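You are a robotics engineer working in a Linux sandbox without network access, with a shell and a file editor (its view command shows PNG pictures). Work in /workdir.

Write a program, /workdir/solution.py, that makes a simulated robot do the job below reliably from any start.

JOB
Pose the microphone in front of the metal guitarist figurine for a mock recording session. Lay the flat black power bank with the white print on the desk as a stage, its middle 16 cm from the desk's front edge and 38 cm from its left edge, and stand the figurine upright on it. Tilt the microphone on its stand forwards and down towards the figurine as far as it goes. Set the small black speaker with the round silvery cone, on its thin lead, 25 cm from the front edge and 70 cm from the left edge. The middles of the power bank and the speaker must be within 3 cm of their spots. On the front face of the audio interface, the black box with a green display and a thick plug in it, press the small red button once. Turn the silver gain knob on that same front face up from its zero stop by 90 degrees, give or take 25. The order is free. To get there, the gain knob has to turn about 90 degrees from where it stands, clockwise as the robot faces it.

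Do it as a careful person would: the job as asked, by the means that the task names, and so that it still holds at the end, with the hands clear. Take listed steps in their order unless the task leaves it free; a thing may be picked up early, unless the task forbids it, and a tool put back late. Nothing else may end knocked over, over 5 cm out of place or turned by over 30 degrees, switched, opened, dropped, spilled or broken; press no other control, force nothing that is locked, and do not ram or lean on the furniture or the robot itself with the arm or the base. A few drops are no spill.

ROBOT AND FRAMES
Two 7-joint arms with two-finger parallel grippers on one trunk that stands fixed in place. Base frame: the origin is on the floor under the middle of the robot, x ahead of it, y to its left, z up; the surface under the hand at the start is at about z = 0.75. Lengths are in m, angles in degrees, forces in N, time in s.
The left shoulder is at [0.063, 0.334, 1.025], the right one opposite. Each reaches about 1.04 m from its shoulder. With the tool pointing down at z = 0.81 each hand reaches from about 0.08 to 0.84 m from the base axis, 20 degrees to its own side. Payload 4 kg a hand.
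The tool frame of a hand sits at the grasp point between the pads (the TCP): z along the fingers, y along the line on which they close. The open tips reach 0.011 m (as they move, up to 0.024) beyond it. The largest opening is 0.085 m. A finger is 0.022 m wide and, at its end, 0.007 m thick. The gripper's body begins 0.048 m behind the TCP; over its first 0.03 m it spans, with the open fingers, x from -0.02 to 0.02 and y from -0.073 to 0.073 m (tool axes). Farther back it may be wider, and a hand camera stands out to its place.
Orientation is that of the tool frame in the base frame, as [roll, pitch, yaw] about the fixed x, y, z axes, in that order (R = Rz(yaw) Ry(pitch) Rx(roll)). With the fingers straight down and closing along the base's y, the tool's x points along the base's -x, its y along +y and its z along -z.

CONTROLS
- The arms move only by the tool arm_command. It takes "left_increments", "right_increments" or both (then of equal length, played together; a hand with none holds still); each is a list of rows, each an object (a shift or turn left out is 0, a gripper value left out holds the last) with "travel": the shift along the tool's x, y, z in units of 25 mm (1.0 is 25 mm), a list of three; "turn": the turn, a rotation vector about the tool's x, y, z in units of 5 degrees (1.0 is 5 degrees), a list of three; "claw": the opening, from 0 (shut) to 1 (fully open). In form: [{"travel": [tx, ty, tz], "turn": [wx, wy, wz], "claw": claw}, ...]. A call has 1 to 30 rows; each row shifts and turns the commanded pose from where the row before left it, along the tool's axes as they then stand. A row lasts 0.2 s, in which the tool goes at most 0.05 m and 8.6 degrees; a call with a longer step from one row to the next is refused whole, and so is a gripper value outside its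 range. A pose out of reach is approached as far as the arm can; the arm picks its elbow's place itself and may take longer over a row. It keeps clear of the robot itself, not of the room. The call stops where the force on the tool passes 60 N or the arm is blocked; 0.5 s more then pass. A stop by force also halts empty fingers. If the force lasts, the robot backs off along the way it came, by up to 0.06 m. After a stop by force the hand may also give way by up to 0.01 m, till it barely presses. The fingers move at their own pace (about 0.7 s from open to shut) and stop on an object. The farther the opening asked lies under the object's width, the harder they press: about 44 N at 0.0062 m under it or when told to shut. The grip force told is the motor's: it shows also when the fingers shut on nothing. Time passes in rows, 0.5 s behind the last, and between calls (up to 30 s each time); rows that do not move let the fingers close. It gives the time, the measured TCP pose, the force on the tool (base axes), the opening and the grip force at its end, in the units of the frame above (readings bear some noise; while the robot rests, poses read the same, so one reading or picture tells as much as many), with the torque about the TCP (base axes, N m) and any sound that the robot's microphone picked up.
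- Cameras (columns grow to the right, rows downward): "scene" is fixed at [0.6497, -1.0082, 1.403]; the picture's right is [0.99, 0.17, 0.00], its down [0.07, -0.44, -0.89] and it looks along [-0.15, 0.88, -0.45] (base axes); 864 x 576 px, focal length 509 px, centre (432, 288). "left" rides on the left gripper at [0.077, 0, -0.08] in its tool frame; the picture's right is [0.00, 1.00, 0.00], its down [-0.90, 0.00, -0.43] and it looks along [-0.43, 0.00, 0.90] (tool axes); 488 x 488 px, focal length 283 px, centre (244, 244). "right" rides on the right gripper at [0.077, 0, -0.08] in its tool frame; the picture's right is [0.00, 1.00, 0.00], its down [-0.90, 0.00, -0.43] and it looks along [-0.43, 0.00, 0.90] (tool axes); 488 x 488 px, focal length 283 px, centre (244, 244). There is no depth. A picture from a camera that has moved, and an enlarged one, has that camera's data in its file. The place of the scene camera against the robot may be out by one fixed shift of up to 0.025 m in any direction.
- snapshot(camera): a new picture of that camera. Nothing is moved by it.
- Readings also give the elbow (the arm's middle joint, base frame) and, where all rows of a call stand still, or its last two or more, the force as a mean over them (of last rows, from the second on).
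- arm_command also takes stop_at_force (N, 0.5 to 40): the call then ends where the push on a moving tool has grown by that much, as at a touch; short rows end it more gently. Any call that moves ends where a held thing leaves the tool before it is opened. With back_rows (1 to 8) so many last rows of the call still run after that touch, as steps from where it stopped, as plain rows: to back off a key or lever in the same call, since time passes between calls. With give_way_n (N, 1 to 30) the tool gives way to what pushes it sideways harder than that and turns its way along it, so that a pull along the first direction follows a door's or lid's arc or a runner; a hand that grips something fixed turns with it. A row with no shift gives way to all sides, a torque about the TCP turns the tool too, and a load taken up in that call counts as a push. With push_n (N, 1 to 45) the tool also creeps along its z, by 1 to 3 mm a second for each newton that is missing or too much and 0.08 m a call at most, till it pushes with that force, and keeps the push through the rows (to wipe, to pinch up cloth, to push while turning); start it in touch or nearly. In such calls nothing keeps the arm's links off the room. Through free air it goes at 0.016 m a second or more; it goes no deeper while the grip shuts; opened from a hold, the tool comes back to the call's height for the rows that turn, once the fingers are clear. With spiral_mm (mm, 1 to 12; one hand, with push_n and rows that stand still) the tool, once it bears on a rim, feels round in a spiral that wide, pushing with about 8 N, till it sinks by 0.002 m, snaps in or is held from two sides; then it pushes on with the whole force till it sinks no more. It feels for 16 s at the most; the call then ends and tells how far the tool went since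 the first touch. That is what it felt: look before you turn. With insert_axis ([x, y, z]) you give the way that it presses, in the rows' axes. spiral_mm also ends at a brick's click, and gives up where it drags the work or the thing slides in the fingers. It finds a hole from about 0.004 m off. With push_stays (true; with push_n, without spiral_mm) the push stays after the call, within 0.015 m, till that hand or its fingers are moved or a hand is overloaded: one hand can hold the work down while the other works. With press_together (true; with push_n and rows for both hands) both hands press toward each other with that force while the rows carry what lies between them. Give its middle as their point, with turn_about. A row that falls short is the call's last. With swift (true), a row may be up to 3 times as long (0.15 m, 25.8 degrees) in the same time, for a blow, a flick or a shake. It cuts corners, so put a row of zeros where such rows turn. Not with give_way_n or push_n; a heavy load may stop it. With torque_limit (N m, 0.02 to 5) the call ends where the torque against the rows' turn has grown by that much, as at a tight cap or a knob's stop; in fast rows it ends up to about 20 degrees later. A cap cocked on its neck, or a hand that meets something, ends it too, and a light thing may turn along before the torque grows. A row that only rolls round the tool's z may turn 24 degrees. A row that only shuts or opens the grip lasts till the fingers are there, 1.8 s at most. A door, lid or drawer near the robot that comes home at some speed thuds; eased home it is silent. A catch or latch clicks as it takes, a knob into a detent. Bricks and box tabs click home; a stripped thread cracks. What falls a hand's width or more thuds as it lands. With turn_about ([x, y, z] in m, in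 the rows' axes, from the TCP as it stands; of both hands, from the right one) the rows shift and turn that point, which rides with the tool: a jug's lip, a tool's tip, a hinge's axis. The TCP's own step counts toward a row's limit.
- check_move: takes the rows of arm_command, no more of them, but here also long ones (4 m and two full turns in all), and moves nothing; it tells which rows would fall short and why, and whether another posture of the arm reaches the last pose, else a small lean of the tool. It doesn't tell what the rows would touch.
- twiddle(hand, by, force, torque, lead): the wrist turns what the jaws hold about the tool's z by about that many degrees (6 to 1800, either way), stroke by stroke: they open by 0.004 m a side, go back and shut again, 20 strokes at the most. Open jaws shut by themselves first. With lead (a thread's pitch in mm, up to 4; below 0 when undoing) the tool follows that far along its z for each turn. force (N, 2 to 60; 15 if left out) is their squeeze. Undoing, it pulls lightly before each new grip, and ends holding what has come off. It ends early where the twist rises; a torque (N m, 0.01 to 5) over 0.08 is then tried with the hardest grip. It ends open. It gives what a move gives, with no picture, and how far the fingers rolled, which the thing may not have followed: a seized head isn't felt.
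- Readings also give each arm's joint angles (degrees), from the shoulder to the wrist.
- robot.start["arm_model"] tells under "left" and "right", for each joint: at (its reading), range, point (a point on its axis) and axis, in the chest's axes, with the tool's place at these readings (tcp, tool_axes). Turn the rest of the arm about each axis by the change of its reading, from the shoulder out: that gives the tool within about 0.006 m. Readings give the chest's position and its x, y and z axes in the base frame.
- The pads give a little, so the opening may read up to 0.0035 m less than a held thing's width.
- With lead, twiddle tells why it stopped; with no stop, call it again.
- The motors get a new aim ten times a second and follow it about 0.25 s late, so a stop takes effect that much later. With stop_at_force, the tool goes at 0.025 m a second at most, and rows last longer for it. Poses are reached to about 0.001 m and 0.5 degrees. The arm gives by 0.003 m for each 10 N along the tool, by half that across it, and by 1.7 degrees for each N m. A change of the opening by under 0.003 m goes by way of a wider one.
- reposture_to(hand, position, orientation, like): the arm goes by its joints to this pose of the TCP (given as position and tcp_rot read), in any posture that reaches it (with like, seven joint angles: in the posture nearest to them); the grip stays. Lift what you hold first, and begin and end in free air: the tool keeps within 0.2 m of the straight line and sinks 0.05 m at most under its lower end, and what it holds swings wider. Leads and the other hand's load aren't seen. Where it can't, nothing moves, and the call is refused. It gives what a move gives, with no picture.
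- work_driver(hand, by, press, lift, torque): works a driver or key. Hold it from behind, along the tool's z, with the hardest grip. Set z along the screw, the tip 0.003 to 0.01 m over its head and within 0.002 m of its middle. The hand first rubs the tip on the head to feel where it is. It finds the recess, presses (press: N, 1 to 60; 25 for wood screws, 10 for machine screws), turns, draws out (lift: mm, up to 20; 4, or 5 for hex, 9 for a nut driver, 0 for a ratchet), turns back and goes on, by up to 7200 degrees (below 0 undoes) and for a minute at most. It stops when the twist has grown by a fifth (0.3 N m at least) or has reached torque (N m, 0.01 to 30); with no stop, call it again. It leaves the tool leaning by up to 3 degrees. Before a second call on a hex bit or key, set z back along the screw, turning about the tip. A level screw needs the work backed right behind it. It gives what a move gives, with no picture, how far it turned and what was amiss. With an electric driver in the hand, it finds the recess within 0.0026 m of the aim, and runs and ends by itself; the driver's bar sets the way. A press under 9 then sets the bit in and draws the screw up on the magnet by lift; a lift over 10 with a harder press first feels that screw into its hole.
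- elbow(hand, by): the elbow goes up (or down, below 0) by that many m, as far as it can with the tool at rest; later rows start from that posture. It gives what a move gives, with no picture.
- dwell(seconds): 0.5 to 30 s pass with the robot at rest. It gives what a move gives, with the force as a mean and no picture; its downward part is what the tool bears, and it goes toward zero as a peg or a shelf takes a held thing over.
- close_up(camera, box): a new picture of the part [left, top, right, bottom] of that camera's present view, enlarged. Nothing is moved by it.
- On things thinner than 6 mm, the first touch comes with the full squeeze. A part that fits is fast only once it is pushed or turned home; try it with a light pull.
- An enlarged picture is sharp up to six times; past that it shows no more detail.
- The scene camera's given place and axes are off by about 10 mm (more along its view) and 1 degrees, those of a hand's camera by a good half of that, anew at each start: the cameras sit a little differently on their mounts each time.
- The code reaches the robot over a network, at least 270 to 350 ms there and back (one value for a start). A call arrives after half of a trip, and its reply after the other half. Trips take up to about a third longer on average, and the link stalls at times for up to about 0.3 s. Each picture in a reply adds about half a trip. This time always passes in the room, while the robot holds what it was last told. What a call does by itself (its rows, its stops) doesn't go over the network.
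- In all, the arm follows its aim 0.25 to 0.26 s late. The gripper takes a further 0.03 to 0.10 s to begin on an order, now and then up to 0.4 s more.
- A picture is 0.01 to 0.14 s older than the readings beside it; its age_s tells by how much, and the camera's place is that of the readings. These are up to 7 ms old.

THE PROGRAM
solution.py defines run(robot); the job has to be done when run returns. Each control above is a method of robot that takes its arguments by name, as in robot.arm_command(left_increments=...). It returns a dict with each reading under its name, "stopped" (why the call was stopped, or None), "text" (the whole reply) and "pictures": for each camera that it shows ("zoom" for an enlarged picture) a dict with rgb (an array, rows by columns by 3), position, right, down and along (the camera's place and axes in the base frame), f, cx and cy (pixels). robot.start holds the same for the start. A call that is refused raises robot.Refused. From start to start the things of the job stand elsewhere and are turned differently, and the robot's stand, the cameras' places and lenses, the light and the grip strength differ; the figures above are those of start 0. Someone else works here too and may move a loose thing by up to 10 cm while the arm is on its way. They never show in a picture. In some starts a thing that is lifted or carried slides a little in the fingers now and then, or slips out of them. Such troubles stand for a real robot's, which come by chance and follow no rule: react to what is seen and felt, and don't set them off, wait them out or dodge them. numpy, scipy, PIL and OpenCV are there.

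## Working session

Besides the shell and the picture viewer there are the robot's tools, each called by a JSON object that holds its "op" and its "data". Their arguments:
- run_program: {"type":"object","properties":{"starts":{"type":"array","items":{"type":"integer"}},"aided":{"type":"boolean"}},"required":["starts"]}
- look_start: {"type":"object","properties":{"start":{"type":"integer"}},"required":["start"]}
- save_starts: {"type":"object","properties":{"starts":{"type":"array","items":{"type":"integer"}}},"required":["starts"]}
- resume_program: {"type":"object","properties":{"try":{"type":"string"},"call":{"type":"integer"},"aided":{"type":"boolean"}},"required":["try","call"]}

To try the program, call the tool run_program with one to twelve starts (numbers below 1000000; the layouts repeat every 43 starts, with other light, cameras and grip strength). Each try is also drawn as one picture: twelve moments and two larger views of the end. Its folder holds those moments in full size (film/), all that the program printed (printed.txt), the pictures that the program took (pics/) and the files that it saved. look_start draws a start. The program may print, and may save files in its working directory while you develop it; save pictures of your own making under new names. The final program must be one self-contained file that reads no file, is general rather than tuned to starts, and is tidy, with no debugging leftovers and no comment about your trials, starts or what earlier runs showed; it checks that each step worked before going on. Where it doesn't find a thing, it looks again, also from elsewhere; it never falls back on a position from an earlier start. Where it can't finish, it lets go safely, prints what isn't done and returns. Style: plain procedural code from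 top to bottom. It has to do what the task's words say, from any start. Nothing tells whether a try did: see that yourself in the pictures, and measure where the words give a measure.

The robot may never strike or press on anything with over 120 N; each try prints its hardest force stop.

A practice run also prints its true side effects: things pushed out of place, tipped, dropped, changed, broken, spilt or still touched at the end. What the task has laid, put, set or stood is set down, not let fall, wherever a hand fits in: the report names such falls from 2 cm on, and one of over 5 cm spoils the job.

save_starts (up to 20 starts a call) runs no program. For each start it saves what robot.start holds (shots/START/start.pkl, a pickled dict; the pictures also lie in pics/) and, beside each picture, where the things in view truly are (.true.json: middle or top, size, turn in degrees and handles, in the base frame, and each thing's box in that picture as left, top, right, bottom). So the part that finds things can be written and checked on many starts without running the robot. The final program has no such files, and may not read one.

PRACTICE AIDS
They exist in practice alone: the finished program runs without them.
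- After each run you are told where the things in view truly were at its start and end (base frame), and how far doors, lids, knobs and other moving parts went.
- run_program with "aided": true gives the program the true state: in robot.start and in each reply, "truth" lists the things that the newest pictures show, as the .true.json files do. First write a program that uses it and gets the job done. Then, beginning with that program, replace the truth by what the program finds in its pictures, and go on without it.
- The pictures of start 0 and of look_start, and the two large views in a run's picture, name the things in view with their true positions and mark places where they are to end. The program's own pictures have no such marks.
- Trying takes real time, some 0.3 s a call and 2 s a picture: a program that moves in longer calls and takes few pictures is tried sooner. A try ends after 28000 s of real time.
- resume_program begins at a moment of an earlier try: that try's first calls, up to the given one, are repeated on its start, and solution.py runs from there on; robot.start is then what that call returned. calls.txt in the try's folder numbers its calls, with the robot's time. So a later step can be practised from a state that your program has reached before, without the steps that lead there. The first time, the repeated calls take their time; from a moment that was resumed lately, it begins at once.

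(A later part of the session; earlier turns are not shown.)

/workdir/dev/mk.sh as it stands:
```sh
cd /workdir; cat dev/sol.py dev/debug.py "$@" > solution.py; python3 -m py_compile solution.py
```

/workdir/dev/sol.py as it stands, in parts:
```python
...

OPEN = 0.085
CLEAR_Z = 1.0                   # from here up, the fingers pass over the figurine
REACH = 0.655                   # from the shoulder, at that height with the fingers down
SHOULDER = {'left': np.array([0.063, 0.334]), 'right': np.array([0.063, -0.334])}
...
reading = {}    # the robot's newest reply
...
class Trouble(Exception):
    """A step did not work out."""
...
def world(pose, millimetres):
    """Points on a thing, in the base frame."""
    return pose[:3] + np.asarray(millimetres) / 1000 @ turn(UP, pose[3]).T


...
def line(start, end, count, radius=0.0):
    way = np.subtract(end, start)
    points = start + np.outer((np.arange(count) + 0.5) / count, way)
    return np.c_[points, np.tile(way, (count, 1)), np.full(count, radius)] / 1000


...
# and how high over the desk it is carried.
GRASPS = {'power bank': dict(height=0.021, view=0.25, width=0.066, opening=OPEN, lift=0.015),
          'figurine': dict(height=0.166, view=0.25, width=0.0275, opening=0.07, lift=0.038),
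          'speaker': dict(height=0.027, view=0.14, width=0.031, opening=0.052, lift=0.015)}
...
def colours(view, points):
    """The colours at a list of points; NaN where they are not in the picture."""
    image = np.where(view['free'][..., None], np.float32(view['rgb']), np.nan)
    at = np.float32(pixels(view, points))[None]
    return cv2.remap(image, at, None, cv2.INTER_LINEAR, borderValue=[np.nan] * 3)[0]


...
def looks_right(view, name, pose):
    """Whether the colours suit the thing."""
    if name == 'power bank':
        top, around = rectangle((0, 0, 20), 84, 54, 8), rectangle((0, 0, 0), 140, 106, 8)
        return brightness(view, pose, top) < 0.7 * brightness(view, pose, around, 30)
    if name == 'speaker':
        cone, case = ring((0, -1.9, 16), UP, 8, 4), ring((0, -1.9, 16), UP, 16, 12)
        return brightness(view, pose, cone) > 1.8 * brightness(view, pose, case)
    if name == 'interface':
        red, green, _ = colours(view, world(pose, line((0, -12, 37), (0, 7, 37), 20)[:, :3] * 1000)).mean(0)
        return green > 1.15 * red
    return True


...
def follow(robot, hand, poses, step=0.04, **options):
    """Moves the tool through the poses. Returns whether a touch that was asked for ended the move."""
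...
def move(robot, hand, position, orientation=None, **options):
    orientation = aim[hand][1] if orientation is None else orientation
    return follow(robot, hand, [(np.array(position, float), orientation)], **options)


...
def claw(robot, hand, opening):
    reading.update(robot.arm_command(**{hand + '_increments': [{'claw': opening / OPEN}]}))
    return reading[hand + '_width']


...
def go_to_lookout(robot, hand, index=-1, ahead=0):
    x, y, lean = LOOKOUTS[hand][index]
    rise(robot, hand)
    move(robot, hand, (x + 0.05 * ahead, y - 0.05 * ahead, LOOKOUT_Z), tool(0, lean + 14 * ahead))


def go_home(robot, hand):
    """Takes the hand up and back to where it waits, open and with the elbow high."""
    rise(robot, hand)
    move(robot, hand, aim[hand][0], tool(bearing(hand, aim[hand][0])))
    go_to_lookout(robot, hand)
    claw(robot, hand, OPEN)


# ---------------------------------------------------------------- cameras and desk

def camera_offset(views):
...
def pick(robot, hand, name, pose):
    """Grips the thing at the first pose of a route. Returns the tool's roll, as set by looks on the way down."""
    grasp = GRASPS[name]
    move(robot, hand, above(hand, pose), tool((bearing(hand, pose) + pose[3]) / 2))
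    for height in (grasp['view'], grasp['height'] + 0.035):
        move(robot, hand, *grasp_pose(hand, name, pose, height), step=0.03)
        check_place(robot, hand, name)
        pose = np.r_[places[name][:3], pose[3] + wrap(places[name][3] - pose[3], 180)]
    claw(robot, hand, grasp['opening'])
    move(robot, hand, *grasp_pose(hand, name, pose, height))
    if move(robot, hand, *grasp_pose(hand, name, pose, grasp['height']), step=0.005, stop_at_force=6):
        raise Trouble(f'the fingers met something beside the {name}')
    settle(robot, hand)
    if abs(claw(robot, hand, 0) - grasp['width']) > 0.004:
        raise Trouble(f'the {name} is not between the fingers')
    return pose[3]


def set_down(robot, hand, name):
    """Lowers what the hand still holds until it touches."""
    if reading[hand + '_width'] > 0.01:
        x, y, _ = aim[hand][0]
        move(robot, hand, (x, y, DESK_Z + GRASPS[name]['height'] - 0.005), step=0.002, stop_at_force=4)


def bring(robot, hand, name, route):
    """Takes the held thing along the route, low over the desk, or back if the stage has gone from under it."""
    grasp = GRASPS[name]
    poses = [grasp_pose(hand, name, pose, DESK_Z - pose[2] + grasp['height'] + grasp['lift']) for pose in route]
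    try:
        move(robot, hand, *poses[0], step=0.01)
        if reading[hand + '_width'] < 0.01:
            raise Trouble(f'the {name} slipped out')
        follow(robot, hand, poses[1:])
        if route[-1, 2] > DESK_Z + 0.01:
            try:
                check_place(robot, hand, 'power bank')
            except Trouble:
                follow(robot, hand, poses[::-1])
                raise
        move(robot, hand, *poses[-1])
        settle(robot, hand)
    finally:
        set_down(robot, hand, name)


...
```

```bash
cd /workdir && grep -v "PIC\|survey\|lookout" runs/015_start11/log.txt | cut -c1-290 | head -75
```

```text
1 3 get_bearings l [0.4596, 0.3003, 1.1484] F [0.3, 1.0, 0.3] w 0.0851 q [11, 12, 9, 74, -2, 94, 88] e [0.14, 0.32, 1.44] p[0.381,0.024,0.76]-90/0 g[0.366,-0.099,0.839]2/0 mi-20.0 ph-0.0 ga0.0 s[0.519,-0.159,0.758]-173/0  
3 7 get_bearings r [0.4608, -0.2991, 1.1493] F [0.0, -0.2, -0.9] w 0.0852 q [11, 12, 10, 74, -2, 94, 88] e [0.15, -0.32, 1.44]   
   FIND fingers 4 ([-0.0003, 0.0002, 0.0038, 0.0], [0.58, 0.65]) 0.6s
   FIND fingers 4 ([0.0016, -0.0018, -0.0079, 0.0], [0.44, 0.65]) 0.5s
    DESK_CORNER [0.2101, 0.563, 0.75, -0.007]
    PARKING_PLACE [0.355, -0.127, 0.75, 27.6382]
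21 53 carry/pick l [0.3601, -0.0996, 1.0042] F [0.2, 0.0, 0.8] w 0.0851 q [58, 31, 5, 72, -3, 78, -39] e [0.18, 0.15, 1.38]   
22 55 carry/pick l [0.3602, -0.0982, 1.0022] F [-0.3, -0.4, 0.1] w 0.0851 q [64, 32, 16, 72, -9, 77, -76] e [0.16, 0.14, 1.38]   
   FIND figurine 1 ([0.3561, -0.0986, 0.75, 27.7183], [0.33, 0.61, 0.36]) 0.3s
24 57 carry/pick l [0.3557, -0.0988, 0.9501] F [-0.8, -0.6, 0.5] w 0.0851 q [64, 33, 16, 79, -9, 69, -76] e [0.17, 0.12, 1.38]   
   FIND figurine 1 ([0.3553, -0.0984, 0.75, 25.7885], [0.32, 0.45, 0.39]) 0.4s
26 60 pick/claw l [0.3551, -0.0997, 0.9498] F [-0.1, -0.1, 0.3] w 0.0705 q [64, 33, 16, 79, -9, 68, -76] e [0.16, 0.12, 1.37]   
27 62 carry/pick l [0.3546, -0.0992, 0.9508] F [-1.1, -0.3, 0.6] w 0.0705 q [65, 33, 15, 80, -9, 68, -74] e [0.16, 0.13, 1.37]   
28 64 carry/pick l [0.3569, -0.0993, 0.9154] F [0.5, -0.4, -0.1] w 0.0705 q [64, 35, 15, 83, -9, 63, -74] e [0.17, 0.11, 1.36]   
29 65 pick/settle l [0.355, -0.0984, 0.9169] F [0.1, -0.1, -0.5] w 0.0705 q [64, 35, 15, 83, -9, 63, -74] e [0.17, 0.11, 1.37]   
30 67 pick/claw l [0.3551, -0.0985, 0.917] F [-1.0, 0.3, 0.8] w 0.0279 q [64, 35, 15, 83, -9, 63, -74] e [0.17, 0.11, 1.37]   
31 69 carry/bring l [0.3551, -0.0978, 0.955] F [0.5, 0.0, -3.9] w 0.0279 q [64, 33, 15, 79, -8, 69, -74] e [0.17, 0.13, 1.38] p[0.381,0.024,0.76]-90/0 g[0.366,-0.098,0.877]2/0 mi-20.0 ph-0.0 ga0.0 s[0.519,-0.159,0.758]-173/0  
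32 70 carry/bring l [0.3548, -0.1245, 0.9546] F [0.2, 0.8, -3.4] w 0.0279 q [66, 36, 15, 74, -9, 72, -78] e [0.17, 0.11, 1.36] p[0.381,0.024,0.76]-90/0 g[0.366,-0.124,0.876]4/0 mi-20.0 ph-0.0 ga0.0 s[0.519,-0.159,0.758]-173/0  
33 71 carry/bring l [0.3548, -0.1247, 0.9549] F [0.5, -0.4, -2.9] w 0.0279 q [66, 36, 15, 74, -9, 71, -78] e [0.17, 0.11, 1.36] p[0.381,0.024,0.76]-90/0 g[0.366,-0.125,0.877]4/0 mi-20.0 ph-0.0 ga0.0 s[0.519,-0.159,0.758]-173/0  
34 72 bring/settle l [0.3542, -0.1273, 0.9548] F [0.5, -0.6, -2.9] w 0.0279 q [66, 36, 15, 73, -9, 72, -78] e [0.17, 0.11, 1.37] p[0.381,0.024,0.76]-90/0 g[0.365,-0.127,0.877]4/0 mi-20.0 ph-0.0 ga0.0 s[0.519,-0.159,0.758]-173/0  
35 77 bring/set_down l [0.3547, -0.1284, 0.917] F [-1.0, 0.6, -2.6] w 0.0279 q [66, 38, 15, 77, -10, 66, -78] e [0.17, 0.09, 1.36] p[0.381,0.024,0.76]-90/0 g[0.365,-0.128,0.839]4/0 mi-20.0 ph-0.0 ga0.0 s[0.519,-0.159,0.758]-173/0 stopped in row 20 (left hand): the force on the tool changed
36 78 carry/claw l [0.355, -0.1288, 0.9175] F [0.8, 0.7, 0.2] w 0.0702 q [66, 38, 15, 77, -10, 66, -78] e [0.17, 0.09, 1.36]   
37 80 go_home/rise l [0.3551, -0.1273, 0.982] F [0.9, -0.5, 0.3] w 0.0702 q [65, 35, 15, 70, -8, 76, -78] e [0.16, 0.11, 1.37]   
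38 81 go_home/rise l [0.3545, -0.1265, 0.9991] F [-0.4, 0.3, 0.6] w 0.0702 q [65, 34, 15, 68, -8, 78, -79] e [0.16, 0.12, 1.37]   
39 85 carry/go_home l [0.3549, -0.1292, 1.0002] F [-0.1, -0.7, -0.4] w 0.0702 q [54, 35, -6, 67, 3, 79, -1] e [0.21, 0.14, 1.37]   
41 90 go_home/claw l [0.477, 0.321, 1.1199] F [-0.7, -0.4, -0.4] w 0.0854 q [15, 14, 19, 77, -4, 90, 4] e [0.16, 0.31, 1.43]   
50 115 carry/pick l [0.3792, 0.0242, 1.0025] F [0.7, -0.1, 0.0] w 0.0854 q [45, 21, 2, 89, -1, 70, -20] e [0.17, 0.23, 1.42]   
51 116 carry/pick l [0.3807, 0.0243, 1.0013] F [0.6, 0.2, 0.0] w 0.0854 q [48, 21, 6, 90, -2, 70, -41] e [0.16, 0.22, 1.42]   
   FIND power bank 1 ([0.38, 0.0235, 0.75, -180.2157], [0.79]) 0.3s
53 120 carry/pick l [0.3808, 0.022, 0.8043] F [1.0, -0.2, -0.5] w 0.0854 q [47, 37, 4, 105, -4, 38, -40] e [0.24, 0.15, 1.36]   
   FIND power bank 1 ([0.3815, 0.0238, 0.75, -359.8765], [0.8]) 0.4s
55 122 pick/claw l [0.3806, 0.0221, 0.805] F [-0.2, -0.3, -0.3] w 0.0854 q [47, 37, 4, 105, -4, 38, -40] e [0.24, 0.15, 1.36]   
56 123 carry/pick l [0.3811, 0.0245, 0.8069] F [-0.4, 0.3, 0.3] w 0.0854 q [46, 36, 4, 106, -4, 38, -40] e [0.23, 0.15, 1.37]   
57 125 carry/pick l [0.3813, 0.0246, 0.7721] F [-0.3, -0.1, -0.3] w 0.0854 q [46, 40, 4, 107, -5, 33, -39] e [0.25, 0.14, 1.35]   
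58 126 pick/settle l [0.3818, 0.0235, 0.7713] F [-0.4, -0.1, -0.3] w 0.0854 q [46, 40, 4, 107, -5, 32, -39] e [0.25, 0.14, 1.35]   
59 128 pick/claw l [0.3816, 0.0237, 0.7713] F [-0.6, 0.4, 0.1] w 0.0661 q [46, 40, 4, 107, -5, 33, -39] e [0.25, 0.14, 1.34]   
60 129 carry/bring l [0.3816, 0.0248, 0.7861] F [0.9, -0.3, -2.3] w 0.0661 q [46, 39, 4, 107, -5, 35, -39] e [0.25, 0.15, 1.35] p[0.381,0.025,0.775]-90/0 g[0.365,-0.128,0.839]4/0 mi-20.0 ph-0.0 ga0.0 s[0.519,-0.159,0.758]-173/0  
61 133 carry/bring l [0.3733, 0.1816, 0.7938] F [-0.6, -2.3, 19.3] w 0.0 q [9, 32, -22, 125, 27, 26, 38] e [0.28, 0.3, 1.38] p[0.373,0.175,0.76]-165/0 g[0.365,-0.128,0.839]4/0 mi-20.0 ph-0.0 ga0.0 s[0.519,-0.159,0.758]-173/0  
62 134 carry/bring l [0.3732, 0.1816, 0.7938] F [-0.2, -4.0, 19.0] w 0.0 q [9, 32, -22, 125, 27, 26, 38] e [0.28, 0.3, 1.38]   
63 135 bring/settle l [0.373, 0.1816, 0.7938] F [1.5, -0.4, 39.5] w 0.0 q [10, 32, -21, 125, 27, 26, 38] e [0.28, 0.3, 1.38]   
64 138 carry/claw l [0.3725, 0.1813, 0.7942] F [0.5, 0.2, 0.5] w 0.0852 q [10, 32, -21, 125, 27, 26, 38] e [0.28, 0.3, 1.38] p[0.365,0.177,0.76]-162/0 g[0.365,-0.128,0.839]4/0 mi-20.0 ph-0.0 ga0.0 s[0.519,-0.159,0.758]-173/0  
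65 140 go_home/rise l [0.3637, 0.184, 0.8431] F [0.0, 0.3, 0.3] w 0.0852 q [4, 26, -28, 123, 20, 36, 43] e [0.24, 0.33, 1.41]   
66 141 go_home/rise l [0.369, 0.1866, 0.9919] F [0.0, -0.4, -0.7] w 0.0852 q [-6, 10, -35, 108, 7, 64, 58] e [0.13, 0.34, 1.44]   
67 144 carry/go_home l [0.3654, 0.1858, 0.9912] F [-0.3, 0.3, -0.2] w 0.0852 q [2, 9, -26, 108, 4, 63, -4] e [0.12, 0.33, 1.44]   
69 147 go_home/claw l [0.4732, 0.3255, 1.1102] F [0.6, 0.4, -0.5] w 0.0852 q [-10, 14, -14, 78, 3, 88, -4] e [0.16, 0.35, 1.44]   
78 174 carry/pick l [0.3496, -0.1303, 1.0034] F [-0.5, 0.1, -0.3] w 0.0852 q [38, 40, -41, 66, 25, 83, 29] e [0.28, 0.17, 1.35]   
79 177 carry/pick l [0.3506, -0.1305, 1.0038] F [-0.2, 0.5, 0.2] w 0.0852 q [34, 43, -52, 66, 33, 85, 71] e [0.3, 0.18, 1.33]   
   FIND figurine 1 ([0.3558, -0.1276, 0.75, 28.4605], [0.35, 0.53, 0.38]) 0.3s
81 179 carry/pick l [0.3551, -0.1288, 0.9517] F [-0.9, 0.1, -0.5] w 0.0852 q [33, 46, -51, 72, 35, 78, 70] e [0.32, 0.18, 1.32]   
   FIND figurine 1 ([0.3547, -0.1283, 0.75, 29.4043], [0.25, 0.4, 0.34]) 0.3s
83 181 pick/claw l [0.3553, -0.1287, 0.9519] F [-0.3, 0.4, -1.3] w 0.0705 q [32, 46, -51, 72, 35, 78, 70] e [0.32, 0.18, 1.32]   
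84 182 carry/pick l [0.3548, -0.1268, 0.9498] F [-0.1, -0.3, -0.8] w 0.0705 q [32, 46, -51, 72, 34, 78, 69] e [0.31, 0.18, 1.32]   
85 185 carry/pick l [0.3567, -0.1256, 0.9141] F [0.3, -0.5, -0.2] w 0.0705 q [32, 48, -50, 76, 36, 73, 68] e [0.32, 0.17, 1.31]   
86 186 pick/settle l [0.3542, -0.1299, 0.9163] F [-0.1, -0.1, -0.1] w 0.0705 q [33, 48, -50, 75, 36, 73, 68] e [0.32, 0.17, 1.32]   
87 188 pick/claw l [0.3542, -0.1296, 0.9162] F [-0.2, 1.3, 0.1] w 0.0276 q [33, 48, -50, 75, 36, 73, 68] e [0.32, 0.17, 1.31] p[0.365,0.177,0.76]-162/0 g[0.366,-0.129,0.839]4/0 mi-20.0 ph-0.0 ga0.0 s[0.519,-0.159,0.758]-173/0  
88 189 carry/bring l [0.3534, -0.1299, 0.9535] F [0.2, 0.3, -3.3] w 0.0276 q [33, 45, -50, 71, 34, 78, 70] e [0.31, 0.18, 1.32] p[0.365,0.177,0.76]-162/0 g[0.365,-0.129,0.876]4/0 mi-20.0 ph-0.0 ga0.0 s[0.519,-0.159,0.758]-173/0  
89 194 carry/bring l [0.3636, 0.1748, 0.9535] F [-0.5, -0.6, -2.4] w 0.0276 q [-5, 15, -39, 112, 11, 57, 34] e [0.16, 0.35, 1.43] p[0.365,0.177,0.76]-162/0 g[0.365,0.186,0.876]82/0 mi-20.0 ph-0.0 ga0.0 s[0.519,-0.159,0.758]-173/0  
   FIND power bank 1 ([0.3638, 0.178, 0.75, -251.5146], [0.55]) 0.3s
91 196 carry/bring l [0.3636, 0.177, 0.9544] F [0.2, 0.0, -2.0] w 0.0276 q [-5, 15, -39, 112, 11, 58, 34] e [0.16, 0.35, 1.43] p[0.365,0.177,0.76]-162/0 g[0.365,0.189,0.877]83/0 mi-20.0 ph-0.0 ga0.0 s[0.519,-0.159,0.758]-173/0  
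92 198 bring/set_down l [0.3634, 0.1767, 0.9363] F [-0.3, -0.1, -2.6] w 0.0276 q [-4, 16, -38, 114, 12, 54, 32] e [0.17, 0.35, 1.43] p[0.365,0.177,0.76]-162/0 g[0.365,0.188,0.859]83/0 mi-20.0 ph-0.0 ga0.0 s[0.519,-0.159,0.758]-173/0 stopped in row 10 (left hand): the force on the tool chan
93 200 carry/claw l [0.363, 0.1761, 0.9363] F [0.1, -0.5, -0.3] w 0.0699 q [-4, 16, -38, 114, 12, 54, 32] e [0.17, 0.34, 1.43] p[0.365,0.177,0.76]-162/0 g[0.365,0.189,0.859]83/0 mi-20.0 ph-0.0 ga0.0 s[0.519,-0.159,0.758]-173/0  
94 202 go_home/rise l [0.363, 0.1779, 1.0005] F [0.0, -0.6, -0.1] w 0.0699 q [-7, 10, -39, 106, 7, 66, 37] e [0.13, 0.35, 1.44]   
95 203 go_home/rise l [0.3631, 0.1778, 1.0001] F [-0.5, -0.2, 0.5] w 0.0699 q [-7, 11, -39, 106, 8, 66, 37] e [0.13, 0.35, 1.44]   
96 205 carry/go_home l [0.3627, 0.1777, 1.001] F [-0.7, 0.2, -0.9] w 0.0699 q [-2, 9, -32, 107, 5, 65, -5] e [0.12, 0.34, 1.44]   
98 208 go_home/claw l [0.478, 0.3213, 1.1192] F [0.2, 0.1, -0.6] w 0.0852 q [-13, 15, -20, 76, 5, 89, -6] e [0.16, 0.36, 1.43]   
107 234 carry/pick r [0.5199, -0.1599, 0.9999] F [-0.6, 0.4, -0.4] w 0.0852 q [30, 27, 15, 80, -7, 74, -1] e [0.23, -0.24, 1.4]   
108 236 carry/pick r [0.5184, -0.1603, 0.8908] F [-0.2, 0.2, -0.9] w 0.0852 q [30, 33, 14, 92, -9, 57, -5] e [0.27, -0.22, 1.38]   
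   FIND speaker 1 ([0.5182, -0.1593, 0.75, -172.2615], [0.57, 0.83]) 0.3s
110 239 carry/pick r [0.5193, -0.1575, 0.8134] F [-1.1, -0.7, -0.4] w 0.0852 q [28, 40, 12, 96, -11, 45, -3] e [0.3, -0.21, 1.34]   
   FIND speaker 1 ([0.5181, -0.1594, 0.75, -172.2206], [0.58, 0.86]) 0.3s
112 241 pick/claw r [0.5192, -0.1576, 0.8133] F [0.3, 0.2, -0.3] w 0.052 q [28, 40, 12, 96, -11, 45, -3] e [0.3, -0.21, 1.34]   
113 242 carry/pick r [0.5181, -0.1601, 0.8112] F [0.2, -1.0, 0.3] w 0.0524 q [28, 40, 12, 97, -11, 44, -2] e [0.31, -0.21, 1.35]   
114 245 carry/pick r [0.5172, -0.1602, 0.7753] F [0.5, 0.5, 0.4] w 0.0522 q [27, 44, 11, 98, -12, 39, -2] e [0.32, -0.2, 1.33]   
115 246 pick/settle r [0.5181, -0.1588, 0.7779] F [-0.7, 0.0, 0.3] w 0.0524 q [27, 44, 11, 98, -12, 40, -2] e [0.32, -0.2, 1.33]   
116 248 pick/claw r [0.5181, -0.1589, 0.7777] F [-0.1, -0.3, 0.6] w 0.0309 q [27, 44, 11, 98, -12, 40, -2] e [0.32, -0.2, 1.33] p[0.365,0.177,0.76]-162/0 g[0.365,0.189,0.859]83/0 mi-20.0 ph-0.0 ga0.0 s[0.519,-0.159,0.758]-172/1  
```

```bash
cd /workdir && python3 - <<'E'
s=open('dev/sol.py').read()
def rep(a,b):
    global s
    assert s.count(a)==1,(s.count(a),a)
    s=s.replace(a,b)
rep("""        red, green, _ = colours(view, world(pose, line((0, -12, 37), (0, 7, 37), 20)[:, :3] * 1000)).mean(0)
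        return green > 1.15 * red
""","""        display = list(itertools.product([0], range(-13, 9), range(33, 42)))
        red, green, _ = colours(view, world(pose, display)).T
        return np.mean(green > 1.2 * red + 2) > 0.07
""")
rep("opening=OPEN, lift=0.015)","opening=OPEN, lift=0.018)")
rep("""    if abs(claw(robot, hand, 0) - grasp['width']) > 0.004:
""","""    if abs(claw(robot, hand, grasp['width'] - SQUEEZE) - grasp['width']) > 0.004:
""")
rep("""OPEN = 0.085
""","""OPEN = 0.085
SQUEEZE = 0.012                 # an opening this far under a thing's width gives the full grip
""")
rep('''def set_down(robot, hand, name):
    """Lowers what the hand still holds until it touches."""
    if reading[hand + '_width'] > 0.01:
''','''def holds(hand, name):
    return reading[hand + '_width'] > GRASPS[name]['width'] - SQUEEZE + 0.002


def take_along(robot, hand, name, poses, step=0.04):
    follow(robot, hand, poses, step)
    if not holds(hand, name):
        raise Trouble(f'the {name} slipped out')


def set_down(robot, hand, name):
    """Lowers what the hand still holds until it touches."""
    if holds(hand, name):
''')
rep("""        move(robot, hand, *poses[0], step=0.01)
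        if reading[hand + '_width'] < 0.01:
            raise Trouble(f'the {name} slipped out')
        follow(robot, hand, poses[1:])
""","""        take_along(robot, hand, name, poses[:1], step=0.01)
        take_along(robot, hand, name, poses[1:])
""")
rep("""                follow(robot, hand, poses[::-1])
                raise
        move(robot, hand, *poses[-1])
""","""                take_along(robot, hand, name, poses[::-1])
                raise
        take_along(robot, hand, name, poses[-1:])
""")
rep("""    go_to_lookout(robot, hand)
    claw(robot, hand, OPEN)


# ---------------------------------------------------------------- cameras""","""    go_to_lookout(robot, hand)
    reading.update(robot.elbow(hand=hand, by=0.1))
    claw(robot, hand, OPEN)


# ---------------------------------------------------------------- cameras""")
open('dev/sol.py','w').write(s)
E
sh dev/mk.sh
```

```text
(no output)
```

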